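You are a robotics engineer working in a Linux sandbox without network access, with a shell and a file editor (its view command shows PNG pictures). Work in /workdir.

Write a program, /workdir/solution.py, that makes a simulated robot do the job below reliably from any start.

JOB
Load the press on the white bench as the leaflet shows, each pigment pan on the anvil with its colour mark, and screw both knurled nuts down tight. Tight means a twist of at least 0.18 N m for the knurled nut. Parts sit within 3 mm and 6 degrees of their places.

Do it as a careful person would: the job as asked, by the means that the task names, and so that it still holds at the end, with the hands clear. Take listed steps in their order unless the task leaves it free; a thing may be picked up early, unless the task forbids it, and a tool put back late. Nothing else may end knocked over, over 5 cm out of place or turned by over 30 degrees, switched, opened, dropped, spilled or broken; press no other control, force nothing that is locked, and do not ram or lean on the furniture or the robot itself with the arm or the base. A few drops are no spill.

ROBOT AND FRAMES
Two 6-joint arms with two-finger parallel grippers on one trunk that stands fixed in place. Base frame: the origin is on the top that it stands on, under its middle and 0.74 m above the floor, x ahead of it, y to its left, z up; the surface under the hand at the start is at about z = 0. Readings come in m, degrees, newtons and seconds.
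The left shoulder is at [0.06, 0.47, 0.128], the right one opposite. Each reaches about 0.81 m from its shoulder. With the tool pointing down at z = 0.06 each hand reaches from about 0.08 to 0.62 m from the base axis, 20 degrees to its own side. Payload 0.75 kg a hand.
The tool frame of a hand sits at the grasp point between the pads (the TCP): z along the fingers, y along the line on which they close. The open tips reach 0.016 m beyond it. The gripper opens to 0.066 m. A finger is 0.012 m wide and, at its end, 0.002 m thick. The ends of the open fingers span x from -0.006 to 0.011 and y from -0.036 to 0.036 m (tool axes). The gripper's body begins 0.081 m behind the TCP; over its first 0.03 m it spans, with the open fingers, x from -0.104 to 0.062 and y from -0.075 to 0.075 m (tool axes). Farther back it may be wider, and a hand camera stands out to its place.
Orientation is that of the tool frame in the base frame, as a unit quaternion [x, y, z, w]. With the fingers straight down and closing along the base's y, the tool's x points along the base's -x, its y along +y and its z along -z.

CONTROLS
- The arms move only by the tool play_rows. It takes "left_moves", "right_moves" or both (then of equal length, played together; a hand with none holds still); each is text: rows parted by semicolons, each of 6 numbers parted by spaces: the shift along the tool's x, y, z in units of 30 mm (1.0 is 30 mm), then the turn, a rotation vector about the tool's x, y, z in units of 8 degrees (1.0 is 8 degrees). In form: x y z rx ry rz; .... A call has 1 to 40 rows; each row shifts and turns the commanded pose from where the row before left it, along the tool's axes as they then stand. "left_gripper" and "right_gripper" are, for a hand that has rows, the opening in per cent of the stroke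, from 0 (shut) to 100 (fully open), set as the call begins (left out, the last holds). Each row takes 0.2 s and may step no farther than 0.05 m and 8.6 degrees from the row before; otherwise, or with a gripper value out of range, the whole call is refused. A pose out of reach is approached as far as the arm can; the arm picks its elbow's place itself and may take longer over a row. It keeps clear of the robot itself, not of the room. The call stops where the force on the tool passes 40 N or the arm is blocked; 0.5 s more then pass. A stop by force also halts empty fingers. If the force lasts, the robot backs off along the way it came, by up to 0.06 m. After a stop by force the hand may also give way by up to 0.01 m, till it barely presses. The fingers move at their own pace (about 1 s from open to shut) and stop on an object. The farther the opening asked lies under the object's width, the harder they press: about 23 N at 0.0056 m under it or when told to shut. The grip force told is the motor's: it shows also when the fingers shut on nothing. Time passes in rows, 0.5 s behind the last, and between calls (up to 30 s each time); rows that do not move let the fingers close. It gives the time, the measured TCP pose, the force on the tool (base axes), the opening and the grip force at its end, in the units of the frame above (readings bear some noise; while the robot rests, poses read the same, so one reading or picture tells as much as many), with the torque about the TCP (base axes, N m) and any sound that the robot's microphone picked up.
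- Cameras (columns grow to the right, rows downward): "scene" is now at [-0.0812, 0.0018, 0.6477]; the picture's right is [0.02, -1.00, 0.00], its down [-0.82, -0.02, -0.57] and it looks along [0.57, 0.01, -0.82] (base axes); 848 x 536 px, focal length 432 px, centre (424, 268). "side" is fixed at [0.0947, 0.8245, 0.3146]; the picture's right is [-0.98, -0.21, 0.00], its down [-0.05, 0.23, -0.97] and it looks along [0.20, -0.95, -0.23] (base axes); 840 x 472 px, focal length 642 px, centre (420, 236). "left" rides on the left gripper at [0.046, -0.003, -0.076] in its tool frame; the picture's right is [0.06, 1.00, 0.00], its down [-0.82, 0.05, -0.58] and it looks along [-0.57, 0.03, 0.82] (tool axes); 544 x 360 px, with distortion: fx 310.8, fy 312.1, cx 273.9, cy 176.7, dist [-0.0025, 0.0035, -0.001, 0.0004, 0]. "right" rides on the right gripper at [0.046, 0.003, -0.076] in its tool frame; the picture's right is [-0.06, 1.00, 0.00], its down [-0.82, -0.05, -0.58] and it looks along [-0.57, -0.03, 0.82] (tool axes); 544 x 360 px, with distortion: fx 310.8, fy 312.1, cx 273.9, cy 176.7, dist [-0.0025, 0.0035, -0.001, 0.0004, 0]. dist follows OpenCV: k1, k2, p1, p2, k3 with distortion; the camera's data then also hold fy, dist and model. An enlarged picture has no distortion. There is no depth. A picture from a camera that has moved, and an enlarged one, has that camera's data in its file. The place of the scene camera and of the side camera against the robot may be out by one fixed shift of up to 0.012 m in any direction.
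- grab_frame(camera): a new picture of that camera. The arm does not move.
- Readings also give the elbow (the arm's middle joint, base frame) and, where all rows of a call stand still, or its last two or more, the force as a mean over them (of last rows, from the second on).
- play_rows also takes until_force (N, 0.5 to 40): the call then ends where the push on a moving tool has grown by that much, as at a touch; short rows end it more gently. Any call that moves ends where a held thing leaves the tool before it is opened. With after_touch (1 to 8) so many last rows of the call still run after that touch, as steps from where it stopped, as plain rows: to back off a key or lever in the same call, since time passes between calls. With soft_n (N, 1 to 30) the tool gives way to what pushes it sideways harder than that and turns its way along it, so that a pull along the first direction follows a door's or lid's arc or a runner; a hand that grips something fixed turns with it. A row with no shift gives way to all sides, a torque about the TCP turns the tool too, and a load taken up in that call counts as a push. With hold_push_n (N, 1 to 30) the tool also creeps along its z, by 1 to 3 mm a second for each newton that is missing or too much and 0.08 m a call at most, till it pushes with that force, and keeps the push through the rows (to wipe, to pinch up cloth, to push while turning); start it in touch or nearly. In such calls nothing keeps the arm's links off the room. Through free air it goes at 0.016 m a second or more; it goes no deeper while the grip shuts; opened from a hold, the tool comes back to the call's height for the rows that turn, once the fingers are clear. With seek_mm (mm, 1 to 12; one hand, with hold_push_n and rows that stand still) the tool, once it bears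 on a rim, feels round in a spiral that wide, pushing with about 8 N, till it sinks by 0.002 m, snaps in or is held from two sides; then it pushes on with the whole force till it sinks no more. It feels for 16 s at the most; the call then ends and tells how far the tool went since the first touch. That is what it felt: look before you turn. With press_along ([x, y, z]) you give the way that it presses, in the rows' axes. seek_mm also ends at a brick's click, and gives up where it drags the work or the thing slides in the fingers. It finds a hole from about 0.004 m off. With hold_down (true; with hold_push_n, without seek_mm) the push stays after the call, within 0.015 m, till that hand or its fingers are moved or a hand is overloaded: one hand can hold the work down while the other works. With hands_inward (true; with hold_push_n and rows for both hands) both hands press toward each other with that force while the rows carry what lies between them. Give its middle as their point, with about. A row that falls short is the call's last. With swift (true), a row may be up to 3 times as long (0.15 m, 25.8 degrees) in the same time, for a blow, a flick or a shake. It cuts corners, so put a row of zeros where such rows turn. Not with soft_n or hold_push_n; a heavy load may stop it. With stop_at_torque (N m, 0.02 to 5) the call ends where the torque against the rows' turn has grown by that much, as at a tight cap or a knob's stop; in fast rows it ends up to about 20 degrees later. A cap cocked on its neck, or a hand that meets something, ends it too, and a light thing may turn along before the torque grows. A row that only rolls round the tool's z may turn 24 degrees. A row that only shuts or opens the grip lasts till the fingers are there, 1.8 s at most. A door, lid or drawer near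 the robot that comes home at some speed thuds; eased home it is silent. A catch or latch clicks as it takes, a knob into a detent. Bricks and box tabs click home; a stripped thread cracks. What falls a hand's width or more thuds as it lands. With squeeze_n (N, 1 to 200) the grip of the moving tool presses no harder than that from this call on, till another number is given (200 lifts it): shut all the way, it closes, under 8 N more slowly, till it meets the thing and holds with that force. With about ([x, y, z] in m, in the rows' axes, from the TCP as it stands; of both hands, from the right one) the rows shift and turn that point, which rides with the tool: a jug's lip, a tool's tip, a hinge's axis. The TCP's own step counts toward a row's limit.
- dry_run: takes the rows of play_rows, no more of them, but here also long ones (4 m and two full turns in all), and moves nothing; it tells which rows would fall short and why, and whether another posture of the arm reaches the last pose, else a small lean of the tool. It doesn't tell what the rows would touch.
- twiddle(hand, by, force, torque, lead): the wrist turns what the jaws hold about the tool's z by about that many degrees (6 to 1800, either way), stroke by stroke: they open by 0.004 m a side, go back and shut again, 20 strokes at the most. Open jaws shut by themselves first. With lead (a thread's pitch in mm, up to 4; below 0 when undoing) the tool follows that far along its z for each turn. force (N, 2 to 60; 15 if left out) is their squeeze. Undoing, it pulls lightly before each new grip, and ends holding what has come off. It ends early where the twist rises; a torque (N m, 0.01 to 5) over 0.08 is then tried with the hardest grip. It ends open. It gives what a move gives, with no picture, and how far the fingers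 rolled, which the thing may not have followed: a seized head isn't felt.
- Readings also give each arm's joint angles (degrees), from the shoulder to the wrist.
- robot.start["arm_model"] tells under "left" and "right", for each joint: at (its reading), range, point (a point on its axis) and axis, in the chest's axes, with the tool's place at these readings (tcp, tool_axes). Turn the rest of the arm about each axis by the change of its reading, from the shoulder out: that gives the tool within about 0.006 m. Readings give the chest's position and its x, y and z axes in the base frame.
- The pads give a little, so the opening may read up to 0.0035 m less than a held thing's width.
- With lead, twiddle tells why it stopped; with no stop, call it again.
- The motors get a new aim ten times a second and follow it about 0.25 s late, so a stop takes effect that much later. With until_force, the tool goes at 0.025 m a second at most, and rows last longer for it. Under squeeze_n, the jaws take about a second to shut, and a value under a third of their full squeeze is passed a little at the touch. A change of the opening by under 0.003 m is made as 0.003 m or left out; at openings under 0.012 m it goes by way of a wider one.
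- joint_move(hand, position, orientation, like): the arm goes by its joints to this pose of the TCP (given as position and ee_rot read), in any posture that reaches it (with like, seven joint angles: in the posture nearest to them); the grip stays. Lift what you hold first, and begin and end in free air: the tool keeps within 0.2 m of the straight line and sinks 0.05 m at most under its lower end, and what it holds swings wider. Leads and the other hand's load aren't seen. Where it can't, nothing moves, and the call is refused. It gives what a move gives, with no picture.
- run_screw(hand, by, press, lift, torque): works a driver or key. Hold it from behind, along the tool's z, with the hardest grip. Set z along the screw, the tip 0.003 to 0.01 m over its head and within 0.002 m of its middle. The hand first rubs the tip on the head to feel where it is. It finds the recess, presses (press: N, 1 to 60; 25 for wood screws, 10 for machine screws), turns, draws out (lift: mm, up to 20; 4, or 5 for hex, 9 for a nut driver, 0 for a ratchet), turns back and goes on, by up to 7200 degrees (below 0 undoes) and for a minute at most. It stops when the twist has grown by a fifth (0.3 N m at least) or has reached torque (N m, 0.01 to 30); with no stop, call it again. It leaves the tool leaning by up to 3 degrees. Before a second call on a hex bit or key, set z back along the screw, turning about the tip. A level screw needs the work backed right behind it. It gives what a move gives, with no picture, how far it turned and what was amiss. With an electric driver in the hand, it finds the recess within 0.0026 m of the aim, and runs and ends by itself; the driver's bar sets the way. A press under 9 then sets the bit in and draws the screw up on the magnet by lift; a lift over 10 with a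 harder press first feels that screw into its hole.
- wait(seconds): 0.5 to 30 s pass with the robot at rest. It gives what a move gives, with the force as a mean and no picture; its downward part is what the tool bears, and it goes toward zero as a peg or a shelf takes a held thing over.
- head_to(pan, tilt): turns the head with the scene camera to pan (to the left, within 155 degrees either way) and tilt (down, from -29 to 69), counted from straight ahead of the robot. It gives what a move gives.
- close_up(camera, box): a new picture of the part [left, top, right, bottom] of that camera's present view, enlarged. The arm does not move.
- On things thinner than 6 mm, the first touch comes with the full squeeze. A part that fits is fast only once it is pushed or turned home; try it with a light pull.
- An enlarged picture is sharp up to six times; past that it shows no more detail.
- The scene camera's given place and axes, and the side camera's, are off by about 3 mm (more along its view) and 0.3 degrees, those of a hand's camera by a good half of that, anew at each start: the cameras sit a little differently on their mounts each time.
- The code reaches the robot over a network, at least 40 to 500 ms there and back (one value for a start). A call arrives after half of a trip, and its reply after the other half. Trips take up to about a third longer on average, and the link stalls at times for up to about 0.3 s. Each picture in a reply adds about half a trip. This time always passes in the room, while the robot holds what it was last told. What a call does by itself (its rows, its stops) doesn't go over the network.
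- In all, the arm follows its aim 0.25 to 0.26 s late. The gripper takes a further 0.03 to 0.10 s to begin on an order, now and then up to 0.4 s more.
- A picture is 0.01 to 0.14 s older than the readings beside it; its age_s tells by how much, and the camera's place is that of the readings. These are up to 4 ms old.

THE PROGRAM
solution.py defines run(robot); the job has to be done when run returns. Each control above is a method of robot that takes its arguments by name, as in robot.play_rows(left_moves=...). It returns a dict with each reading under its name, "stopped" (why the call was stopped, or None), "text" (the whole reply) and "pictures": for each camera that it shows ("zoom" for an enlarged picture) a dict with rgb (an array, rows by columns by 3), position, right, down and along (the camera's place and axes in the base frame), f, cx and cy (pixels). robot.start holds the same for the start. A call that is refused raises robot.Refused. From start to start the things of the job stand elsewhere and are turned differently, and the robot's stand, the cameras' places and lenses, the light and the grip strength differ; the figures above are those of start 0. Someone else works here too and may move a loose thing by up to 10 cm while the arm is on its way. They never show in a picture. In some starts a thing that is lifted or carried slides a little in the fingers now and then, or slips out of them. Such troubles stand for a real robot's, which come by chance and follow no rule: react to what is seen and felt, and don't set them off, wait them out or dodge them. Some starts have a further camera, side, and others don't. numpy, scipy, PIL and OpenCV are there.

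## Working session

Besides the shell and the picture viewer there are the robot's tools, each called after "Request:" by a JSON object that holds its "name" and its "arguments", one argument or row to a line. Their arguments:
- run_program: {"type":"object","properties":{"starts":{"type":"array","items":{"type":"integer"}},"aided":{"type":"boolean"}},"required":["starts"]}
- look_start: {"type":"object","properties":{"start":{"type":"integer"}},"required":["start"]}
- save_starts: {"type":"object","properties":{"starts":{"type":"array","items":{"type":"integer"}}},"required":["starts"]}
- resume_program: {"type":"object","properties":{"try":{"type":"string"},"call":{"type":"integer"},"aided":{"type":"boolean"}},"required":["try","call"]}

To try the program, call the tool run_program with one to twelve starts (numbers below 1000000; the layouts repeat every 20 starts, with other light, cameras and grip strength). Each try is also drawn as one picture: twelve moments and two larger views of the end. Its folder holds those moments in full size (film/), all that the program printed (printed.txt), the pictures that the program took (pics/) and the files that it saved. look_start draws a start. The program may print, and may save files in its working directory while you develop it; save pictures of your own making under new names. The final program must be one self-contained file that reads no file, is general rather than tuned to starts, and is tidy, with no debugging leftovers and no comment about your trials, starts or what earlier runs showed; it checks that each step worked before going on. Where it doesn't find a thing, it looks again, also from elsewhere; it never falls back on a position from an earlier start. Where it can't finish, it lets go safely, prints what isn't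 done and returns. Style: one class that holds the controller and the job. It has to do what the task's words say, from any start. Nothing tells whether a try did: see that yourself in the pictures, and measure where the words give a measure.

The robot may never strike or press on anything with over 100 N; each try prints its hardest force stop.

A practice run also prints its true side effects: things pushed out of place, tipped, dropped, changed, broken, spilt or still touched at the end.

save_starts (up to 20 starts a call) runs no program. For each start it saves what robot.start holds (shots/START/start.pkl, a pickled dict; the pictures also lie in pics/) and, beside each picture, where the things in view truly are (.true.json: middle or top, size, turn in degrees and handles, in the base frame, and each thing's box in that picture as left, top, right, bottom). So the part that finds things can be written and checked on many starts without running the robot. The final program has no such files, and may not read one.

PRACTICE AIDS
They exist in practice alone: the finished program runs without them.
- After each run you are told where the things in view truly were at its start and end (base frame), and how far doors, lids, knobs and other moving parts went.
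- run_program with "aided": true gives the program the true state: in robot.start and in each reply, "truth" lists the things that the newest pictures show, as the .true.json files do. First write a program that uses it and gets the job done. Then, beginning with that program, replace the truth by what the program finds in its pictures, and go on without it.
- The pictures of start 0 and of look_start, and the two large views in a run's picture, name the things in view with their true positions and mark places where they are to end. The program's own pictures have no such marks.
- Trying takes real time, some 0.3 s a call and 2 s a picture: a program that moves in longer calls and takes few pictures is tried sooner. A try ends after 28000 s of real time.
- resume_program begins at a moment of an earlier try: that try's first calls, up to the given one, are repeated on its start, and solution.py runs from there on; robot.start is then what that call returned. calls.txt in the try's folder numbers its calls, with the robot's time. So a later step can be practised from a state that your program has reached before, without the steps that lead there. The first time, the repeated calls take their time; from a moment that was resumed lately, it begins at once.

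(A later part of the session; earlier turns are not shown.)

```bash
cd /workdir; sed -n 420,790p dev/p5_class.py
```

```text
                self.sees(arm.camera, view, other, INCIDENTAL)

    def look_closely(self, arm, thing):
        if not self.sees(arm.camera, self.close_view(arm, thing), thing):
            self.look(arm, thing)

    def measure_held(self, arm):
        """Measures how the thing sits in the fingers, in which it may have slid; tells whether all seems well."""
        view = self.close_view(arm, arm.held)
        for shift, turn in ((0.5, 1.0), (3, 8)):
            self.loosen(arm.held, np.diag(np.r_[shift, 0.05, shift, np.radians([0.2, turn, 0.1])] ** 2))
            if self.sees(arm.camera, view, arm.held) or not self.shows(arm, view, arm.held):
                return True
        return False

    def check_hold(self, arm):
        thing = arm.held
        if thing and arm.opening < 0.3 * thing.part.width:
            self.let_go(arm)
            raise Lost(thing, "has slipped out of the fingers")

    def flat_guesses(self, eye, view, kind):
        """Where in a picture a part of this kind may be standing on the bench or in a tray."""
        body = self.shapes[kind]
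        ray = eye[:3, :3] @ np.r_[(view.size / 2 - view.centre) / view.focal, 1]
        middle = eye[:3, 3] - ray * eye[2, 3] / ray[2]
        turns = (0,) if body.round else np.radians(np.arange(0, 360 if kind == "press" else 180, 2.5))
        plane = inv(eye) @ standing(middle[0], middle[1], PARTS[kind].foot)
        return [pose for _, pose in search(view, body, plane, 290, turns, 7 if body.round else 2)]

    def fallen_guesses(self, eye, view, kind):
        """Where a lost part may be lying aslant: a round one where the bench has changed, a long one on the press."""
        if kind not in self.lost or self.press is None:
            return []
        body, found = FALLEN_SHAPES[kind], []
        centres, radius, depths, count = self.suspects, 25, (0,), 4
        if not body.round:
            centres, radius, depths, count = [apply(self.press.pose, (0, 0, 45))], 110, np.linspace(-0.12, 0.12, 9), 16
            found = self.flat_guesses(eye, view, kind)
        for centre in centres:
            if (np.abs(project(view, apply(inv(eye), centre)) / view.size - 0.5) < 0.45).all():
                poses = [inv(eye) @ shifted(attitude, centre + depth * (eye[:3, 3] - centre))
                         for attitude in attitudes(body, yaw_of(self.lost[kind])) for depth in depths]
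                found += [pose for _, pose in rummage(view, body, poses, radius, 2)[:count]]
        return found

    def sighting(self, camera, view, kind, guess, fallen):
        """How well a part of this kind, at about the guessed pose, explains a picture."""
        body, expected = (FALLEN_SHAPES if fallen else self.shapes)[kind], PARTS[kind]
        eye, seen = self.where(camera), guess
        for _ in range(2 + fallen):
            covers = self.nuts_on(seen) if kind == "press" else ()
            prior = (guess, spread(12, 12, 12, 4)) if fallen else (seen, spread(3, 5, 1, 3))
            match = refine(view, body, seen, *prior, covers)
            seen = match.pose
        pose, towards = eye @ seen, inv(seen)[:3, 3]
        if not fallen:
            ray = pose[:3, 3] - eye[:3, 3]
            pose = standing(*(eye[:3, 3] + ray * (expected.foot - eye[2, 3]) / ray[2]), yaw_of(pose))
        if tilt_of(pose) <= LYING:
            colour, mottle = colour_at(view, seen, expected.face)
        elif body.round and body.walls:
            colour, mottle = colour_at(view, seen, flank(body, towards))[0], None
        else:
            return None
        suits = expected.shade in shades(colour, mottle) or kind == "press" and len(self.steps) < len(STEPS)
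        whole = match.seen / shown(body, level_edges(body, towards), seen, covers)[:, 10].sum()
        score = match.score - 0.08 * sum(norm((pose - other)[:3, 3]) < 15 for other in self.refuted)
        if not (score > 0.45 and whole > 0.7 and suits and -20 < pose[2, 3] < POST_TOP + 25):
            return None
        return Record(score=score * min(whole, 1) - 0.12 * fallen, pose=pose, fallen=fallen, colour=colour,
                      camera=camera, view=view)

    def sightings(self, pictures, kind):
        """Everything in these pictures that looks like a part of this kind, the best first."""
        found = [self.sighting(camera, view, kind, guess, fallen) for camera, view in pictures
                 for fallen, guesses in ((False, self.flat_guesses), (True, self.fallen_guesses))
                 for guess in guesses(self.where(camera), view, kind)]
        return sorted(filter(None, found), key=lambda each: -each.score)

    def overlook(self, place):
        """Takes the nearer free hand to where it has a good view of a place, and tells which one that is."""
        arm = min(self.arms, key=lambda a: (a.held is not None, norm(place[:2, 3] - a.links.shoulder[:2])))
        self.park_others(arm)
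        above = standing(*place[:2, 3], POST_TOP + 40, bearing(arm.links, place[:3, 3]))
        self.travel(arm, above @ standing(-20) @ holding(0, 0), FULL_OPENING)
        return arm

    def viewpoints(self):
        """Sets of pictures of the bench: first from the head, then from the hands."""
        for arm in self.arms:
            self.park(arm)
        for pan, tilt in ((0, 58), (8, 63)):
            self.note(self.robot.head_to(pan=pan, tilt=tilt))
            wide = make_view(self.robot.grab_frame(camera="scene")["pictures"]["scene"])
            self.follow(self.head, wide.pose)
            self.bench = Record(view=wide, eye=self.head.pose)
            if pan == 0:
                self.untouched = self.untouched or wide
                self.suspects = changes(wide, self.untouched, 25)
            regions = [[(x, y, 10) for x in (90, 520) for y in ys] for ys in SURVEY_STRIPS]
            yield [(self.head, self.enlarged("scene", wide, self.head, region)) for region in regions]
        for place in list(self.lost.values()):
            arm = self.overlook(place)
            yield [(arm.camera, self.hand_view(arm))]
        for arm in [arm for arm in self.arms if not arm.held]:
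            side = np.sign(arm.links.shoulder[1])
            self.park_others(arm)
            for x, y in ((230, 330), (230, 150), (120, 230), (200, 20)):
                self.travel(arm, standing(x, y * side, 190, -0.3 * side) @ holding(0, -10), FULL_OPENING)
                yield [(arm.camera, self.hand_view(arm))]

    def is_over(self, thing, kind, pose):
        """Whether a part at this pose would be within the outline of a thing."""
        points = apply(pose, [(0, 0, 0)] if SHAPES[kind].round else [(x, 0, 0) for x in (-70, 0, 70)])
        local = apply(inv(self.where(thing)), points)
        local[:, 2] = thing.body.solids[0].low + 1
        return distance_to(local, thing.body.solids).max() < 3

    def is_known(self, kind, sighting):
        """Whether what was sighted must be something that is known already."""
        if not sighting.fallen:
            return any(self.is_over(thing, kind, sighting.pose) for thing in self.things)
        places = [self.where(thing) for thing in self.things if thing.kind == kind]
        filled = [slot for each, slot in STEPS if each == kind and (each, slot) not in self.steps]
        places += [self.slot_pose(slot, PARTS[kind].seat) for slot in filled]
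        middle, eye = (0, 0, SHAPES[kind].height / 2), self.where(sighting.camera)[:3, 3]
        ray = apply(sighting.pose, middle) - eye
        return any(norm(np.cross(apply(place, middle) - eye, ray)) < 13 * norm(ray) for place in places)

    def survey(self, needed):
        """Finds the press and all parts that are not known; a part of the needed kind must be among them."""
        self.surveys += 1
        for pictures in self.viewpoints():
            for kind in filter(self.lacking, PARTS):
                for each in self.sightings(pictures, kind):
                    if self.lacking(kind) and not self.is_known(kind, each):
                        self.adopt(kind, each)
            if not any(self.lacking(kind) for kind in PARTS):
                return
        for kind in filter(self.lacking, ("press", needed)):
            if kind == "pan" or all(thing.kind != kind for thing in self.things):
                raise Setback(f"a {PARTS[kind].name} is not to be found")

    def lacking(self, kind):
        wanted = 1 if kind == "press" else sum(step[0] == kind for step in self.steps)
        return kind in PARTS and wanted > sum(thing.kind == kind for thing in self.things)

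    def new_thing(self, kind, pose, parent, covariance):
        """A thing is grounded while it stands level off the press, and stray if it had to be found again."""
        return self.new_frame(pose, parent, covariance, kind=kind, body=self.shapes[kind], part=PARTS[kind],
                              origin=None, rest=None, grounded=False, stray=False)

    def adopt(self, kind, sighting):
        self.lost.pop(kind, None)
        covariance = spread(10, 10, 8, 3) if sighting.fallen else spread(10, 0.2, 0.1, 3)
        thing = self.new_thing(kind, sighting.pose, None, covariance)
        thing.sighted, thing.hue = sighting.pose, hue_of(sighting.colour)
        thing.stray, thing.grounded = self.surveys > 1, self.surveys == 1
        self.things.append(thing)
        if kind == "press":
            self.adopt_press(thing, sighting)
            return
        if tilt_of(thing.pose) > LYING:
            thing.body = FALLEN_SHAPES[kind]
        self.sees(sighting.camera, sighting.view, thing)
        self.loosen(thing, spread(0.5, 1.2, 0.4, 0))
        if thing.stray:
            ray = thing.pose[:3, 3] - self.where(sighting.camera)[:3, 3]
            ray = np.r_[ray / norm(ray), 0, 0, 0]
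            self.loosen(thing, np.outer(ray, ray) * 9 ** 2 + spread(0, 0, 4, 0))

    def inspect(self, thing):
        """Finds out from close by how a part lies that has fallen or been moved."""
        arm = self.overlook(thing.pose)
        self.look(arm, thing)
        self.loosen(thing, spread(2, 2, 2, 1))
        if not self.sees(arm.camera, self.close_view(arm, thing), thing) or self.heights(thing).min() < -10:
            raise Lost(thing)
        if tilt_of(thing.pose) > LYING:
            heading = np.arctan2(thing.pose[1, 2], thing.pose[0, 2])
            thing.pose = slanting(thing.pose[:3, 3], heading, np.radians(tilt_of(thing.pose)))
        unsure = 2.5 if not thing.body.round else 16 if thing.body.height < 10 else 8
        thing.grounded = (tilt_of(thing.pose) < unsure and thing.pose[2, 3] < 18
                          and not self.is_over(self.press, thing.kind, thing.pose))
        if thing.grounded and thing.body.round:
            self.attach(thing, None, standing(*thing.pose[:3, 3], yaw_of(thing.pose)), spread(3, 4, 0.3, 1))
            self.look_closely(arm, thing)
        self.mark_snags(arm, thing)

    def heights(self, thing):
        return apply(self.where(thing), thing.body.edges[:, :3])[:, 2]

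    def mark_snags(self, arm, thing):
        """Notes the edges that show around a thing, such as a tray's rim, for the finger ends to keep off."""
        steps, eye, back = np.arange(-39, 40, 1.5), self.where(arm.camera), inv(thing.pose)
        points = np.array(list(product(steps, steps, [0]))) + (*thing.pose[:2, 3], self.heights(thing).min())
        own = hidden(apply(back, points), apply(back, eye[:3, 3]), thing.body.solids, 2.5)
        marked = points[ridges(arm.wide, apply(inv(eye), points)) & ~own]
        self.snags = np.vstack([self.snags, marked + (0, 0, RIM_HEIGHT)])

    def level_out(self, arm, thing):
        """A round stray that stands upright must be on the bench, in a tray, or on one of its stands."""
        around = ring(0, 0, thing.part.width / 2 + 12, 12)[:, :3]
        bare = self.bareness(apply(thing.pose, around)) > 0.6
        level = 0.0 if bare else min((0.0, TRAY_FLOOR, thing.part.foot), key=lambda z: abs(z - thing.pose[2, 3]))
        if abs(level - thing.pose[2, 3]) < (8 if bare else 4):
            self.attach(thing, None, standing(*thing.pose[:2, 3], level, yaw_of(thing.pose)), spread(2, 0.6, 0.3, 1))
            self.look_closely(arm, thing)

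    def adopt_press(self, press, sighting):
        """Reads the colour marks at first sight; later the press is known not to have turned round."""
        self.press, view = press, sighting.view
        if self.heading is not None and abs(wrapped(yaw_of(press.pose) - self.heading)) > np.pi / 2:
            press.pose = press.pose @ standing(yaw=np.pi)
        self.sees(sighting.camera, view, press)
        if self.heading is None:
            pose = inv(self.where(sighting.camera)) @ press.pose
            for x in ANVILS:
                points = [(x + dx, MARK_Y + dy, BASE_TOP) for dx in range(-10, 11, 4) for dy in (-2, 0, 2)]
                self.marks[x] = hue_of(colour_at(view, pose, points)[0])

    def forget(self, thing):
        self.things = [other for other in self.things if other is not thing]
        if thing is self.press:
            self.press, self.heading = None, yaw_of(thing.pose)

    # ------------------------------------------------------------ planning

    def clearance(self, tool, opening, ignored):
        """The least distance between the hand and anything but the ignored thing."""
        points = apply(tool, hand_points(round(opening)))
        lowest, best = points[:, 2].min(), 40.0
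        if points[hand_points(round(opening))[:, 2] < -20, 2].min() < 12:
            return 0.0
        for body, pose in [(t.body, self.where(t)) for t in self.things if t is not ignored] + [(TRUNK, np.eye(4))]:
            solids = [s for s in body.solids if s.high + pose[2, 3] > lowest + 0.5]
            if solids and norm(pose[:2, 3] - tool[:2, 3]) < body.radius + 190:
                near = points[points[:, 2] < pose[2, 3] + body.height + best]
                best = distance_to(apply(inv(pose), near), solids).min(initial=best)
        return best

    def awkwardness(self, arm, tool, thing):
        """What speaks against holding a thing with the tool there."""
        read = self.as_read(arm, tool)
        bend, pitch, roll = posture(arm.links, read)
        high = within_reach(arm.links, raised(read, 150 - read[2, 3]), EASY_BEND)
        _, high_pitch, high_roll = posture(arm.links, high)
        if (bend < LEAST_BEND + 3 or bend > 155 or pitch < 20 or max(pitch, high_pitch) > MOST_PITCH
                or max(abs(roll), abs(high_roll), abs(np.degrees(swivel(arm.links, tool)))) > 163):
            return np.inf
        opening = thing.part.width + SPARE_OPENING
        gap = min(self.clearance(self.comfortable(arm, raised(tool, h)) if h else tool, opening, thing)
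                  for h in ((0, 35, 70) if bend < 50 else (0,)))
        if gap <= 1.5:
            return np.inf
        strain = (max(0, 56 - bend) / 14) ** 2 + (roll / 220) ** 2
        return strain + (8 / gap) ** 2 + 0.2 * at_finger_ends(self.snags, tool, opening)

    def stance(self, arm, thing, place, grip):
        """The best of the poses in which the thing can be held at a place, as its cost and the thing's pose."""
        turns = np.arange(0, 2 * np.pi, np.pi / (12 if thing.body.round and tilt_of(place) <= LYING else 1))
        poses = [place @ standing(yaw=turn) for turn in turns]
        return min(((self.awkwardness(arm, pose @ grip, thing), pose) for pose in poses), key=lambda item: item[0])

    def carry_plan(self, thing, source, target):
        """The best way for one hand to take a thing from one place to another."""
        best = Record(cost=np.inf)
        height, lying = thing.part.grip + (thing.kind == "pan" and thing.parent is not None), tilt_of(source) > LYING
        for lean, arm in product(STEEP_LEANS if lying else LEANS, self.arms):
            cost, grip = (lean / 14) ** 2 + 0.2 * (lean < 0), holding(height, lean)
            if lying:
                cost, grip = (abs(lean) + 30 - tilt_of(source)) ** 2 / 200, holding_aslant(thing.body, lean)
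            if cost < best.cost:
                cost += self.stance(arm, thing, target, tipped(grip) @ grip)[0]
            if cost < best.cost:
                more, pose = self.stance(arm, thing, source, grip)
                if cost + more < best.cost:
                    best = Record(cost=cost + more, arm=arm, grip=grip, turn=yaw_of(inv(source) @ pose))
        return best

    def bareness(self, points):
        """The share of these points at which the bench's own top shows."""
        view = self.bench.view
        white = np.percentile(view.rgb.reshape(-1, 3), 75, axis=0)
        rgb = lookup(view.rgb, project(view, apply(inv(self.bench.eye), points))[None])[0] / white
        return np.mean((rgb.min(1) > 0.4) & (rgb.max(1) < 1.22 * rgb.min(1)))

    def resting_places(self, thing):
        """Free places on the bench where one hand can leave a thing for the other, the roomiest first."""
        half = (thing.body.radius + 12, thing.part.width / 2 + 20)
        footprint = list(product(np.linspace(-half[0], half[0], 15), np.linspace(-half[1], half[1], 5), [0]))
        yaws, found = (0,) if thing.body.round else np.radians((0, 45, 90, 135)), []
        for x, y, yaw in product(range(130, 300, 20), range(-100, 101, 25), yaws):
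            place = standing(x, y, 0, yaw)
            points = apply(place, footprint)
            gaps = [distance_to(apply(inv(self.where(other)), points + (0, 0, 12)), other.body.solids).min()
                    for other in self.things if other is not thing]
            room = min(gaps + [norm(points, axis=1).min() - 65])
            if room > 10 and self.bareness(points) == 1:
                found.append((min(room, 50) - 0.15 * (x + abs(y)), place))
        return [place for _, place in sorted(found, key=lambda item: -item[0])[:4]]

    def shifting_plan(self, thing, places):
        """How to carry a lying part, as it lies, to where there is room to set it upright."""
        best, source = Record(cost=np.inf), self.where(thing)
        for place, yaw in product(places[:2], np.radians(range(0, 360, 30))):
            laid = slanting(place[:3, 3] + (0, 0, thing.body.radius), yaw, np.radians(tilt_of(source)))
            laid = laid @ standing(z=-thing.body.height / 3)
            later = self.carry_plan(thing, laid, place).cost
            for arm, lean in product(self.arms, (90, -90)) if later < best.cost else ():
                grip = holding_aslant(thing.body, lean)
                (first, pose), (second, rest) = (self.stance(arm, thing, each, grip) for each in (source, laid))
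                if first + second + later < best.cost:
                    best = Record(cost=first + second + later, arm=arm, grip=grip, turn=yaw_of(inv(source) @ pose),
                                  rest=rest)
        return best

    def plan(self, thing, slot):
        """The next carry of a thing: to its place on the press, or to the bench, where it is taken anew."""
        source, target = self.where(thing), self.slot_pose(slot, thing.part.release)
        best = self.carry_plan(thing, source, target) if tilt_of(source) <= LYING else Record(cost=np.inf)
        best.rest = None
        lowest = best.cost - 3.5
        for place in self.resting_places(thing) if lowest > 0.8 else ():
            first = self.carry_plan(thing, source, place)
            if first.cost < lowest:
                second = self.carry_plan(thing, place, target)
                if first.cost + second.cost < lowest:
                    best, best.rest, lowest = first, place, first.cost + second.cost - 0.3
        if best.cost == np.inf and tilt_of(source) > LYING:
            best = self.shifting_plan(thing, self.resting_places(thing))
        if best.cost == np.inf:
            raise Lost(thing, "lies where no hand can take it to its place")
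        return best

    def slot_pose(self, slot, height):
        return self.press.pose @ standing(slot, 0, height)

    # ------------------------------------------------------------ handling

    def pick(self, arm, thing, grip, turn):
        """Closes in on a thing with two looks, grips it and lifts it."""
        thing.pose = thing.pose @ standing(yaw=turn)
        opening = thing.part.width + SPARE_OPENING
        above = self.heights(thing).max() - apply(self.where(thing) @ grip, (TIP_MIDDLE, 0, TIP_Z))[2] + 7
        self.travel(arm, self.where(thing) @ grip @ standing(z=-43 - above), opening)
        self.loosen(thing, spread(2, 0.3, 0.1, 1))
        self.look(arm, thing)
        self.settle(arm, raised(self.where(thing) @ grip, 12 if thing.kind == "plunger" else above), 1.5, 2.0)
        self.look_closely(arm, thing)
        if thing.stray and thing.grounded and thing.body.round:
            self.level_out(arm, thing)
        if thing.grounded:
            thing.origin = standing(*thing.pose[:3, 3], yaw_of(thing.pose))
        self.settle(arm, self.where(thing) @ grip, 1.1, 0.6 if thing.kind in ("pan", "tile") else 1.1)
        self.set_grip(arm, 0)
        if not thing.part.width - 4.5 < arm.opening < thing.part.width + 2.5:
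            self.set_grip(arm, max(opening, arm.opening + 6))
            raise Lost(thing)
        pose = inv(arm.pose) @ self.where(thing)
        pose[1, 3] = 0
        self.attach(thing, arm, pose, spread(0.6, 0.6, 1.0, 1.5))
        arm.held, thing.tries, thing.grounded, thing.stray = thing, 0, False, False
        self.rise(arm, 35)
        self.check_hold(arm)

    def let_go(self, arm):
        thing, arm.held = arm.held, None
        self.attach(thing, None, self.where(thing), spread(1.5, 1.5, 2, 2))
        self.set_grip(arm, thing.part.width + SPARE_OPENING)
```

```bash
cd /workdir; sed -n 790,1120p dev/p5_class.py
```

```text
        self.set_grip(arm, thing.part.width + SPARE_OPENING)

    def hold_at(self, arm, place):
        """The tool's pose that puts the held thing at a place."""
        return place @ inv(arm.held.pose)

    def put_down(self, arm, place):
        """Lowers the held thing till it bears on its place, and looks at it after letting go."""
        thing, grip, level, lying = arm.held, inv(arm.held.pose), place[2, 3], tilt_of(place) > LYING
        if not lying:
            place = self.stance(arm, thing, place, tipped(grip) @ grip)[1] @ tipped(grip)
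            place = raised(place, thing.body.radius * sin(np.radians(tilt_of(place))))
        self.travel(arm, raised(self.hold_at(arm, place), 45))
        self.measure_held(arm)
        self.look_around(arm, self.hand_view(arm), thing)
        self.settle(arm, raised(self.hold_at(arm, place), 12), 2, 2)
        self.lower(arm, raised(self.hold_at(arm, place), -10), 2.5)
        self.play(arm, [raised(arm.command, 4.5)] * 2)
        self.let_go(arm)
        if lying:
            self.loosen(thing, spread(3, 1, 3, 3))
        else:
            self.attach(thing, None, standing(*thing.pose[:2, 3], level, yaw_of(thing.pose)), spread(3, 0.4, 0.2, 2))
            thing.body = SHAPES[thing.kind]
        thing.grounded, thing.stray = not lying, lying
        self.rise(arm, 45)
        self.look(arm, thing)

    def put_back(self, arm):
        """Sets the held part down where it was meant to rest, where it was taken, or else where there is room."""
        thing = arm.held
        places = [place for place in (thing.rest, thing.origin) if place is not None] or self.resting_places(thing)
        if not places:
            raise Setback(f"there is no room for the {thing.part.name}")
        self.put_down(arm, places[0])

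    def sight(self, arm, place):
        """Measures the press on the way to a slot, from where the held thing leaves it in view."""
        thing = arm.held
        if not thing.body.round:
            near = np.sign(apply(inv(self.press.pose @ place), arm.links.shoulder)[1])
            aside = near * (thing.part.width / 2 + 14)
            far = self.hold_at(arm, self.press.pose @ place @ standing(0, -aside, POST_TOP + 7))
            other = -aside if norm(self.comfortable(arm, far) - far) < 6 else 1.4 * aside
            stops = [(0, 55 * near, POST_TOP + 24), (0, other, POST_TOP + 7), (0, aside, POST_TOP + 7)]
        elif thing.kind == "nut":
            stops = [(*inv(place)[:2, 3], POST_TOP + 30), (17, 0, POST_TOP + 10)]
        else:
            stops = [(0, 0, POST_TOP + 26), (0, 0, thing.part.entry + 32)]
        for stop in stops:
            goal = self.hold_at(arm, self.press.pose @ place @ standing(*stop))
            if stop is stops[0]:
                self.travel(arm, vantage(goal))
                self.measure_held(arm)
            else:
                self.settle(arm, self.comfortable(arm, goal), 3, 2.5)
            self.look(arm, self.press)
        if thing.kind == "nut":
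            post = apply(self.press.pose @ place, corners(22, 60, POST_TOP))
            self.sees(arm.camera, self.hand_view(arm, post), self.press)

    def insert(self, arm, place):
        """Lowers the held thing into its slot; each new try aims a little differently."""
        thing = arm.held
        along, across = OFFSETS[self.insertions % len(OFFSETS)]
        self.insertions, thing.tries = self.insertions + 1, thing.tries + 1
        place = place @ standing(along, across, 0, 0 if thing.body.round else -0.009 * across)

        def goal(height):
            return self.hold_at(arm, self.press.pose @ raised(place, height))

        entry, yaw = thing.part.entry, 2.0 if thing.body.round else 0.25
        self.settle(arm, goal(entry + 4), 1.0, 1.2, 2 * yaw)
        if not self.measure_held(arm):
            raise Setback(f"the {thing.part.name} cannot be made out in the fingers")
        if thing.body.round:
            self.look(arm, self.press)
        self.settle(arm, goal(entry + 2.5), thing.part.slack, 1.2, yaw)
        if not thing.body.round:
            before, left = thing.pose, self.lower(arm, goal(entry - 4.5), 2.5)
            if left > 2.5 or not self.measure_held(arm) or tilt_of(inv(before) @ thing.pose) > 1.5:
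                raise Setback(f"the {thing.part.name} has not found both posts")
            self.slide_down(arm, place)
        elif self.lower(arm, goal(thing.part.release), 2.5) > 3.2:
            raise Setback(f"the {thing.part.name} does not go down")

    def slide_down(self, arm, place):
        """Takes a long part down the posts; if it rests on the threads' ends or a plunger, it is lifted and shifted."""
        seat, bias, height = arm.held.part.seat, arm.bias, None
        free = max(seat, THREAD_END - 11)
        for shift in SHIFTS:
            foot = self.hold_at(arm, self.press.pose @ place @ standing(*shift))
            if height is not None:
                arm.bias = bias
                self.move(arm, [raised(foot, height + (9 if height > THREAD_END - 2.5 else 2))] * 2)
            height = free + self.lower(arm, raised(foot, free), 3, 9)
            if height < free + 2.2:
                self.lower(arm, raised(foot, seat), 3.5, 12, 0)
                return
        raise Setback(f"the {arm.held.part.name} does not go down")

    def is_seated(self, arm, thing, slot):
        """Looks at a part that has left the fingers over its slot."""
        seat = standing(slot, 0, thing.part.seat, yaw_of(inv(self.press.pose) @ self.where(thing)))
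        self.loosen(self.press, spread(0.5, 0.01, 0.01, 0.3))
        for shift, tilt in ((1.5, 3), (4, 6)):
            self.attach(thing, self.press, seat, spread(shift, shift, tilt, 1))
            self.rise(arm, 25)
            self.look(arm, self.press)
            if self.sees(arm.camera, self.close_view(arm, thing), thing):
                offset = thing.pose[:3, 3] - seat[:3, 3]
                if thing.body.round:
                    down = abs(offset[2]) < 4.5 and tilt_of(thing.pose) < (12 if thing.kind == "tile" else 5)
                else:
                    down = offset[2] + POSTS[1] * abs(thing.pose[2, 0]) < (2.6 if thing.kind == "bar" else 7)
                return down and norm(offset[:2]) < thing.part.leeway
        raise Lost(thing)

    def absorb(self, thing, slot):
        """A seated part counts as a piece of the press from now on."""
        self.forget(thing)
        if thing.kind == "nut":
            self.nut_heights[slot] = thing.part.seat
        elif thing.kind != "tile":
            self.shapes["press"] = self.press.body = joined(self.press.body, thing.body, slot, thing.part.seat)

    # ------------------------------------------------------------ screwing

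    def stroke_plan(self, nut):
        """The hand, its grip and the headings for a stroke on a nut that is long and comfortable."""
        best, centre = Record(cost=np.inf), self.where(nut)[:3, 3]
        for lean, half, arm in product((0, 8, 16, 24), (140, 110, 80, 60, 45, 30), self.arms):
            yaws = bearing(arm.links, centre) + np.radians(np.linspace(half, -half, int(half / 3.6) + 2))
            cost, grip = (lean / 12) ** 2 + 130 / half, holding(5.5, lean)
            if cost < best.cost:
                cost += max(self.awkwardness(arm, standing(*centre, yaw) @ grip, nut)
                            for yaw in np.linspace(yaws[0], yaws[-1], 7))
            if cost < best.cost:
                best = Record(cost=cost, arm=arm, grip=grip, yaws=yaws)
        if best.cost == np.inf:
            raise Setback("no hand can turn the nut")
        return best

    def on_nut(self, nut, plan, yaw):
        return standing(*self.where(nut)[:2, 3], self.press.pose[2, 3] + NUT_SEAT, yaw) @ plan.grip

    def sweep(self, arm, poses, **options):
        """Takes the hand through poses, leading each joint on its own way; tells whether it got through."""
        aims = [self.aim(arm, pose) for pose in poses]
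        ways = np.clip(np.diff([joint_angles(arm.links, aim) for aim in aims], axis=0) / 0.12 - (0, 1, 0, 0), -1, 1)
        commands = [led(arm.links, aim, way) for aim, way in zip(aims, np.vstack([ways[0], ways]))]
        return self.play(arm, commands + commands[-1:], **options)

    def stroke(self, nut, plan, drag, firm):
        """Turns the nut once, freely or in small firm steps, and swings back; tells whether the nut resisted."""
        arm, first, span = plan.arm, plan.yaws[0], plan.yaws[0] - plan.yaws[-1]
        opening, room = nut.part.width + SPARE_OPENING, 2 * np.pi * (self.nut_heights[nut.slot] - NUT_FREE) / PITCH
        yaws = first - np.radians(np.arange(0, 61, 3)) if firm else plan.yaws[plan.yaws > first - room]
        poses = [shifted(self.on_nut(nut, plan, yaw), (0, 0, -1.5) - drag * (first - yaw) / span) for yaw in yaws]
        self.settle(arm, self.on_nut(nut, plan, first), 1.3, 1.5, tries=5)
        self.set_grip(arm, 0)
        if abs(arm.opening - nut.part.width) > 5:
            self.set_grip(arm, opening)
            raise Setback("the fingers miss the nut")
        if firm:
            for step in zip(poses, poses[1:]):
                if not self.sweep(arm, step) or arm.twist > TIGHT:
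                    break
            resisted = arm.twist > TIGHT
        else:
            resisted = not self.sweep(arm, poses, stop_at_torque=0.2) or arm.twist > 0.2
        went = swivel(arm.links, poses[0]) - swivel(arm.links, arm.pose)
        self.nut_heights[nut.slot] -= PITCH * went / (2 * np.pi)
        way_back = [self.on_nut(nut, plan, yaw) for yaw in np.linspace(first - went, first, int(abs(went) / 0.125) + 2)]
        self.move(arm, [arm.pose] * 4 + [raised(pose, 10) for pose in [arm.pose] + way_back], opening)
        return resisted

    def find_nut(self, arm, nut):
        """Measures the nut, with which the hand may have drawn the press a little aside."""
        nut.pose[2, 3] = self.nut_height(nut.slot)
        view = self.close_view(arm, nut)
        for shift in (1.2, 4):
            self.loosen(self.press, spread(shift, 0.02, 0.01, 0.5 * shift))
            if self.sees(arm.camera, view, nut):
                return self.where(nut)[:3, 3]
        raise Lost(self.press)

    def nut_height(self, slot):
        return max(NUT_SEAT, self.nut_heights[slot])

    def tighten(self, slot):
        """Screws a nut down till it resists a firm stroke; tells whether it is then seen on the bar."""
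        nut = self.new_thing("nut", standing(slot, 0, self.nut_height(slot)), self.press, spread(0.3, 0.7, 0.5, 1))
        nut.slot = slot
        plan = self.stroke_plan(nut)
        arm, drag, resisted = plan.arm, np.zeros(3), False
        self.park_others(arm)
        self.travel(arm, vantage(raised(self.on_nut(nut, plan, plan.yaws.mean()), 45)), nut.part.width + SPARE_OPENING)
        self.look(arm, self.press)
        self.travel(arm, raised(self.on_nut(nut, plan, plan.yaws[0]), 10))
        home = place = self.find_nut(arm, nut)
        for _ in range(int(20 * np.pi / np.ptp(plan.yaws)) + 8):
            firm = resisted or self.nut_heights[slot] < NUT_FREE + 0.1
            resisted = self.stroke(nut, plan, drag, firm)
            before, place = place, self.find_nut(arm, nut)
            if firm and resisted:
                return self.is_down(arm, nut)
            if not resisted:
                drag = np.clip(drag + 0.6 * (place - before) + 0.15 * (place - home), -6, 6) * (1, 1, 0)
        raise Setback("the nut turns without getting tight")

    def is_down(self, arm, nut):
        """Whether a nut that resists has reached the bar, by the count of its turns and by its look."""
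        counted = self.nut_heights[nut.slot] < NUT_FREE + 0.3
        self.travel(arm, vantage(raised(arm.pose, 30)))
        self.look(arm, self.press)
        self.loosen(nut, spread(0.1, 3, 0.1, 1))
        if not self.sees(arm.camera, self.close_view(arm, nut), nut):
            return counted
        down = nut.pose[2, 3] < NUT_SEAT + (5.5 if counted else 2.5)
        if down:
            self.nut_heights[nut.slot] = NUT_SEAT
        return down

    # ------------------------------------------------------------ the leaflet

    def choose(self, kind):
        """The part for the next slot: the pan whose colour goes with its mark, or else the nearest one."""
        loose = [thing for thing in self.things if thing.kind == kind]
        if kind != "pan":
            return min(loose, key=lambda thing: norm(self.where(thing)[:2, 3] - self.press.pose[:2, 3]))
        marks = [self.marks[slot] for each, slot in self.steps if each == kind]
        return min(permutations(loose), key=lambda pans: sum(wrapped(pan.hue - mark) ** 2
                                                             for pan, mark in zip(pans, marks)))[0]

    def place(self, arm, slot):
        """Brings the held part to its slot; tells whether it is then seen in its seat."""
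        thing = arm.held
        cost, pose = self.stance(arm, thing, self.slot_pose(slot, thing.part.release + 1.5), inv(thing.pose))
        if cost == np.inf or thing.tries >= 4:
            self.put_back(arm)
            return False
        place = standing(slot, 0, 0, yaw_of(inv(self.press.pose) @ pose))
        try:
            self.sight(arm, place)
            self.insert(arm, place)
            self.let_go(arm)
        except Lost as loss:
            if loss.thing is not thing or norm((inv(self.press.pose) @ thing.pose)[:2, 3] - (slot, 0)) > 10:
                raise
        if not self.is_seated(arm, thing, slot):
            return False
        self.absorb(thing, slot)
        return True

    def advance(self, kind, slot):
        """Takes a part to its place, or as far as one hand can; tells whether the step is done."""
        if self.lacking("press") or self.lacking(kind):
            self.survey(kind)
        if kind == "tighten":
            return self.tighten(slot)
        arm = next((arm for arm in self.arms if arm.held), None)
        if arm is None:
            thing = self.choose(kind)
            if thing.stray:
                self.inspect(thing)
            plan = self.plan(thing, slot)
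            arm = plan.arm
            self.park_others(arm)
            thing.rest = plan.rest
            self.pick(arm, thing, plan.grip, plan.turn)
        if arm.held.rest is not None:
            self.put_back(arm)
            return False
        return self.place(arm, slot)

    def retreat(self, setback):
        """Lifts the hands clear, and allows for what they may have shifted."""
        for arm in self.arms:
            if not arm.parked:
                self.rise(arm, 30)
        if isinstance(setback, Lost):
            self.forget(setback.thing)
            if setback.thing.kind != "press":
                self.lost[setback.thing.kind] = self.where(setback.thing)
                self.refuted += [setback.thing.sighted] * setback.thing.stray
        elif self.press:
            self.loosen(self.press, spread(2, 0.02, 0.02, 1))

    def install(self, kind, slot):
        """Works on one step of the leaflet until it is seen to be done."""
        self.insertions, self.snags, reason = 0, np.zeros((0, 3)), "it did not come right"
        for _ in range(12):
            try:
                if self.advance(kind, slot):
                    return
            except (Setback, self.robot.Refused) as setback:
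                reason = str(setback)
                self.retreat(setback)
        raise Setback(reason)

    def prepare(self):
        for arm in self.arms:
            self.park(arm)
            self.find_fingers(arm)

    def withdraw(self):
        """Puts back what is still held and takes the hands away."""
        for arm in self.arms:
            for _ in range(3):
                try:
                    if arm.held:
                        self.put_back(arm)
                    self.park(arm)
                except (Setback, self.robot.Refused) as setback:
                    self.retreat(setback)

    def work(self):
        try:
            self.prepare()
            while self.steps:
                self.install(*self.steps[0])
                self.steps.pop(0)
            print("The press is loaded and both nuts are tight.")
        except (Setback, self.robot.Refused) as setback:
            left = [PARTS[kind].name if kind in PARTS else "tightening" for kind, _ in self.steps]
            print(f"Not finished ({setback}). Still to do:", ", ".join(left))
        self.withdraw()
```

```bash
cd /workdir; cat dev/p1_geom.py dev/p2_shapes.py
```

```text
"""Loads the three-pan press as its leaflet shows and screws both knurled nuts tight.

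The parts are found by matching their known shapes to the edges in the pictures. Every match corrects one joint
estimate of the hands, the cameras and the things, which makes up for the errors of the arms' own readings.
Lengths are in millimetres and poses are 4x4 matrices.
"""
from functools import cache
from itertools import permutations, product
from math import cos, sin
from types import SimpleNamespace as Record

import cv2
import numpy as np
from scipy.spatial.transform import Rotation

inv = np.linalg.inv
norm = np.linalg.norm


# ---------------------------------------------------------------- poses

def rigid(rotation=None, position=(0, 0, 0)):
    pose = np.eye(4)
    if rotation is not None:
        pose[:3, :3] = rotation
    pose[:3, 3] = position
    return pose


def turned(rotvec):
    return cv2.Rodrigues(np.array(rotvec, float))[0]


def rotvec_of(matrix):
    return Rotation.from_matrix(matrix[:3, :3]).as_rotvec()


def standing(x=0.0, y=0.0, z=0.0, yaw=0.0):
    """Pose of something upright; yaw in radians."""
    return rigid(turned([0, 0, yaw]), (x, y, z))


def slanting(position, yaw, tilt):
    """Pose of something that leans towards a heading; angles in radians."""
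    return standing(*position, yaw) @ rigid(turned([0, tilt, 0]))


def nudge(step):
    """Pose of a shift and a rotation vector."""
    return rigid(turned(step[3:]), step[:3])


def step_of(pose):
    return np.r_[pose[:3, 3], rotvec_of(pose)]


def moved(pose, twist):
    """The pose shifted and turned about its own origin, both in the axes in which it is given."""
    return rigid(turned(twist[3:]) @ pose[:3, :3], pose[:3, 3] + twist[:3])


def twist_between(start, end):
    return np.r_[end[:3, 3] - start[:3, 3], rotvec_of(end[:3, :3] @ start[:3, :3].T)]


def shifted(pose, shift):
    return rigid(pose[:3, :3], pose[:3, 3] + shift)


def raised(pose, height):
    return shifted(pose, (0, 0, height))


def apply(pose, points):
    return np.asarray(points, float) @ pose[:3, :3].T + pose[:3, 3]


def yaw_of(pose):
    return np.arctan2(pose[1, 0], pose[0, 0])


def tilt_of(pose):
    return np.degrees(np.arccos(np.clip(pose[2, 2], -1, 1)))


def wrapped(angle, period=2 * np.pi):
    return (angle + period / 2) % period - period / 2


def spread(shift, depth, tilt, yaw):
    """Covariance of a pose from its standard deviations; the angles are given in degrees."""
    return np.diag(np.r_[shift, shift, depth, np.radians([tilt, tilt, yaw])] ** 2)


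# ---------------------------------------------------------------- shapes
# A shape has edges and round walls to be matched in pictures, and solids that hide things or can be hit.
# An edge sample is a row: point, tangent, outward direction, kind of contrast, weight as a part of
# the outline, weight on the near side (where an upper edge only parts two faces of one colour), and
# the number of the loose piece that it belongs to, if any.
# A wall is: x of its axis, lower and upper end, radius, number of samples, kind of contrast.

ANY, BRIGHT, DARK, TINT = range(4)
ANVILS, POSTS = (-48.0, 0.0, 48.0), (-86.0, 86.0)
BASE_TOP, ANVIL_TOP, SHOULDER_TOP, THREAD_END, POST_TOP, MARK_Y = 14.0, 22.0, 48.0, 70.0, 92.0, -28.0


def samples(points, tangents, outward, kind, weight):
    count = len(points)
    parts = [np.broadcast_to(np.array(a, float), (count, 3)) for a in (points, tangents, outward)]
    return np.hstack(parts + [np.tile(np.r_[kind, np.broadcast_to(weight, 2), 0], (count, 1))])


def ring(x, z, radius, count, kind=ANY, weight=1.0):
    angle = (np.arange(count) + 0.5) * 2 * np.pi / count
    out = np.c_[np.cos(angle), np.sin(angle), 0 * angle]
    return samples([x, 0, z] + radius * out, np.cross([0, 0, 1], out), out, kind, weight)


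def line(start, end, count, outward, kind=ANY, weight=1.0):
    start, end = np.array(start, float), np.array(end, float)
    along = (np.arange(count)[:, None] + 1) / (count + 1)
    return samples(start + along * (end - start), (end - start) / norm(end - start), outward, kind, weight)


def outline(x, y, z, half, counts, kind=ANY, weight=1.0):
    a, b = half
    return np.vstack([line((x - a, y + s * b, z), (x + a, y + s * b, z), counts[0], (0, s, 0), kind, weight)
                      for s in (-1, 1)]
                     + [line((x + s * a, y - b, z), (x + s * a, y + b, z), counts[1], (s, 0, 0), kind, weight)
                        for s in (-1, 1)])


def solid(x, low, high, size, holes=()):
    """An upright cylinder (size is a radius) or a box (size is two half widths), with bores."""
    return Record(x=x, low=low, high=high, size=size, holes=holes)


def shape(edges, walls, solids, height, radius, round_=True, rough=0.09):
    return Record(edges=np.vstack(edges), walls=walls, solids=solids, height=height, radius=radius, round=round_,
                  rough=rough)


def press_shape():
    edges = [outline(0, 0, BASE_TOP - 0.3, (104.8, 35.8), (36, 12), DARK, (1, 0.3)),
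             outline(0, 0, 2.3, (104.8, 35.8), (18, 6), DARK, 0.3)]
    walls, solids = [], [solid(0, 2.3, BASE_TOP - 0.3, (104.8, 35.8))]
    for x in ANVILS:
        edges += [ring(x, ANVIL_TOP - 0.3, 12.9, 32, BRIGHT),
                  outline(x, MARK_Y, BASE_TOP, (14.05, 5.1), (8, 4), TINT)]
        solids.append(solid(x, BASE_TOP, ANVIL_TOP - 0.3, 12.9))
    for x in POSTS:
        edges += [ring(x, SHOULDER_TOP - 0.1, 7.95, 16, ANY, 0.6), ring(x, POST_TOP, 2.9, 10, ANY, 0.6)]
        walls += [(x, BASE_TOP + 4, SHOULDER_TOP, 8.0, 7, ANY), (x, SHOULDER_TOP, POST_TOP - 1.5, 3.93, 16, ANY)]
        solids += [solid(x, BASE_TOP, SHOULDER_TOP - 0.1, 8.0), solid(x, SHOULDER_TOP, POST_TOP - 0.8, 3.93)]
    return shape(edges, walls, solids, POST_TOP, 111.0, False)


def plate_shape():
    edges = [outline(0, 0, 6, (100, 18), (50, 8), TINT, (1, 0.25)), outline(0, 0, 0, (100, 18), (50, 8), TINT, 0.75)]
    edges += [ring(x, 6, 6.8, 24) for x in ANVILS]
    edges += [ring(x, 18, r, 16) for x in POSTS for r in (9.5, 4.6)]
    solids = [solid(0, 0, 6, (100, 18), [(x, 6.8) for x in ANVILS] + [(x, 4.6) for x in POSTS])]
    solids += [solid(x, 6, 18, 9.5, [(x, 4.6)]) for x in POSTS]
    return shape(edges, [(x, 6, 18, 9.5, 2, ANY) for x in POSTS], solids, 18.0, 102.0, False)


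def bar_shape():
    edges = [outline(0, 0, 9.9, (99.9, 11.9), (50, 10), ANY, (1, 0.25)),
             outline(0, 0, 0.2, (100, 12), (50, 10), ANY, 0.75)]
    edges += [ring(x, 9.9, 4.75, 24) for x in POSTS]
    return shape(edges, [], [solid(0, 0.2, 9.9, (100, 12), [(x, 4.75) for x in POSTS])], 10.0, 101.0, False)


SHAPES = {
    "press": press_shape(),
    "pan": shape([ring(0, 4, 12.2, 64, TINT), ring(0, 4, 13.0, 40, BRIGHT, 0.5)], [],
                 [solid(0, 0.5, 4, 13.0)], 4.0, 13.0),
    "collar": shape([ring(0, 21.4, 19, 56), ring(0, 22, 15.45, 36, ANY, 0.5), ring(0, 20.2, 13.6, 48),
                     ring(0, 0.5, 19, 32, ANY, 0.3), ring(0, 1.8, 13.6, 24, ANY, 0.3)],
                    [(0, 1, 21, 19, 2, ANY)], [solid(0, 1.8, 20.2, 19, [(0, 13.6)])], 22.0, 19.0),
    "tile": shape([ring(0, 6.1, 12.5, 64, ANY, (1, 0)), ring(0, 0.9, 12.5, 64), ring(0, 7, 11.6, 48, ANY, 0.4)], [],
                  [solid(0, 0.9, 6.1, 12.5)], 7.0, 12.5),
    "plunger": shape([ring(0, 7.7, 12.6, 48), ring(0, 0.5, 12.6, 36, ANY, 0.7), ring(0, 33, 4.0, 20),
                      ring(0, 30.2, 6.1, 20, ANY, 0.5)], [(0, 10, 30, 6.0, 10, ANY)],
                     [solid(0, 0.5, 7.7, 12.5), solid(0, 7.7, 30.4, 6.0)], 33.0, 12.5),
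    "plate": plate_shape(),
    "bar": bar_shape(),
    "nut": shape([ring(0, 15, 13.55, 56, ANY, (1, 0.4)), ring(0, 15, 4.3, 32), ring(0, 5.5, 14.1, 48, ANY, 0.8)],
                 [(0, 6, 14, 14.1, 2, ANY)], [solid(0, 5.5, 14.2, 14.1, [(0, 4.3)]), solid(0, 0, 5.5, 7.6, [(0, 4.3)])],
                 15.0, 14.4, rough=0.25),
}
# On its side a part is known by its whole outline, and a plunger is told from its shadow by its colour.
FALLEN_SHAPES = dict(
    SHAPES,
    collar=shape([SHAPES["collar"].edges], [(0, 1, 21, 19, 20, ANY)], SHAPES["collar"].solids, 22.0, 19.0),
    nut=shape([SHAPES["nut"].edges, ring(0, 0.3, 7.5, 32)], [(0, 6, 14, 14.1, 16, ANY), (0, 0, 5, 7.5, 8, ANY)],
              SHAPES["nut"].solids, 15.0, 14.4, rough=0.25),
    plunger=shape([ring(0, 7.7, 12.6, 36, ANY, 0.7), ring(0, 0.5, 12.6, 36, ANY, 0.7), ring(0, 33, 4.0, 12, TINT),
                   ring(0, 30.2, 6.1, 12, ANY, 0.5)], [(0, 10, 30, 6.0, 14, TINT), (0, 0, 8, 12.5, 6, TINT)],
                  SHAPES["plunger"].solids, 33.0, 12.5),
)


def joined(body, other, x, z):
    """A shape with another one standing on it as a loose piece, less the rims of its close-fitting holes."""
    edges = other.edges * np.r_[np.ones(10), 0.6, 0.6, 0] + np.r_[x, 0, z, np.zeros(9), body.edges[:, 12].max() + 1]
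    edges = edges[distance_to(edges[:, :3], [s for s in body.solids if s.high > z + 3]) > 1.2]
    solids = [solid(x + s.x, z + s.low, z + s.high, s.size, [(x + at, r) for at, r in s.holes]) for s in other.solids]
    return shape([body.edges, edges], body.walls, body.solids + solids, body.height, body.radius, False)


def level_edges(body, eye):
    """The fixed edges of a shape, with the weights that they have from this side."""
    edges = body.edges.copy()
    near = ((eye - edges[:, :3]) * edges[:, 6:9]).sum(1) > 0
    edges[near, 10] = edges[near, 11]
    return edges[edges[:, 10] > 0]


def edges_seen_from(body, eye):
    """The fixed edges of a shape and the outlines of its round walls."""
    edges = [level_edges(body, eye)]
    for x, low, high, radius, count, kind in body.walls:
        towards = np.arctan2(eye[1], eye[0] - x)
        opening = np.arccos(min(1.0, radius / np.hypot(eye[0] - x, eye[1])))
        for angle in (towards - opening, towards + opening):
            out = np.array([np.cos(angle), np.sin(angle), 0])
            edges.append(line([x, 0, low] + radius * out, [x, 0, high] + radius * out, count, out, kind))
    return np.vstack(edges)


def flank(body, eye):
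    """Points on that side of a round part which faces the eye."""
    _, low, high, radius, *_ = body.walls[0]
    return [(*(radius * eye[:2] / norm(eye[:2])), z) for z in np.linspace(low, high, 9)]


def hidden(points, eye, solids, slack):
    """Which points lie behind the solids, these being grown by slack."""
    ray = eye - points
    ray[np.abs(ray) < 1e-9] = 1e-9

    def slab(axis, low, high):
        a, b = (low - points[:, axis]) / ray[:, axis], (high - points[:, axis]) / ray[:, axis]
        return np.minimum(a, b), np.maximum(a, b)

    def tube(x, radius):
        start = points[:, :2] - (x, 0)
        a, b = (ray[:, :2] ** 2).sum(1), (start * ray[:, :2]).sum(1)
        square = b * b - a * ((start ** 2).sum(1) - radius ** 2)
        root = np.sqrt(np.maximum(square, 0))
        return np.where(square > 0, (-b - root) / a, 9), np.where(square > 0, (root - b) / a, -9)

    result = np.zeros(len(points), bool)
    for part in solids:
        spans = [slab(2, part.low - slack, part.high + slack)]
        if np.isscalar(part.size):
            spans.append(tube(part.x, part.size + slack))
        else:
            a, b = np.add(part.size, slack)
            spans += [slab(0, part.x - a, part.x + a), slab(1, -b, b)]
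        enter = np.maximum(np.max([s[0] for s in spans], 0), 0)
        leave = np.minimum(np.min([s[1] for s in spans], 0), 1)
        behind = leave > enter
        for x, radius in part.holes:
            a, b = tube(x, radius - slack)
            behind &= (a > enter) | (b < leave)
        result |= behind
    return result


def distance_to(points, solids):
    """Distance from points to the nearest of the solids; bores count as filled."""
    best = np.full(points.shape[:-1], np.inf)
    for part in solids:
        x, y = points[..., 0] - part.x, points[..., 1]
        gaps = [np.maximum(part.low - points[..., 2], points[..., 2] - part.high)]
        if np.isscalar(part.size):
            gaps.append(np.hypot(x, y) - part.size)
        else:
            gaps += [np.abs(x) - part.size[0], np.abs(y) - part.size[1]]
        gaps = np.array(gaps)
        best = np.minimum(best, norm(np.maximum(gaps, 0), axis=0) + np.minimum(gaps.max(0), 0))
    return best


# The finger on the side of +y in the tool frame, y counted from its pad.
TIP_NEAR, TIP_FAR, TIP_Z = 8.4, -1.6, 16.3
TIP_MIDDLE = (TIP_NEAR + TIP_FAR) / 2
FINGER_EDGES = (((TIP_NEAR, 0.1, TIP_Z - 0.1), (TIP_FAR, 0.1, TIP_Z + 0.1), 10, (0, -1, 0)),
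                ((TIP_FAR, 0.1, TIP_Z + 0.1), (-9.1, 0.1, -30.1), 24, (0, -1, 0)),
                ((TIP_NEAR, 1.5, TIP_Z - 0.1), (14.8, 15.2, -15.1), 24, (1, 1, 1)))
FINGER_HULLS = (((TIP_NEAR, 0, TIP_Z), (TIP_NEAR, 1.5, TIP_Z), (TIP_FAR, 0, TIP_Z), (19.5, 25, -38), (19.5, 0, -38),
                 (-19, 3.6, -55), (-19, 45, -55), (19.5, 45, -55)),
                ((20, 0, -36), (20, 30, -36), (28, 0, -47), (28, 34, -47), (28, 0, -58), (28, 34, -58),
                 (0, 4, -58), (0, 34, -58)))


def on_finger(points, side, opening):
    return (np.array(points, float) + (0, opening / 2, 0)) * (1, side, 1)


def fingers_shape(opening):
    edges = [line(on_finger(a, side, opening), on_finger(b, side, opening), count, np.multiply(out, (1, side, 1)), DARK)
             for side in (-1, 1) for a, b, count, out in FINGER_EDGES]
    return shape(edges, [], [], TIP_Z, 40, False)
```

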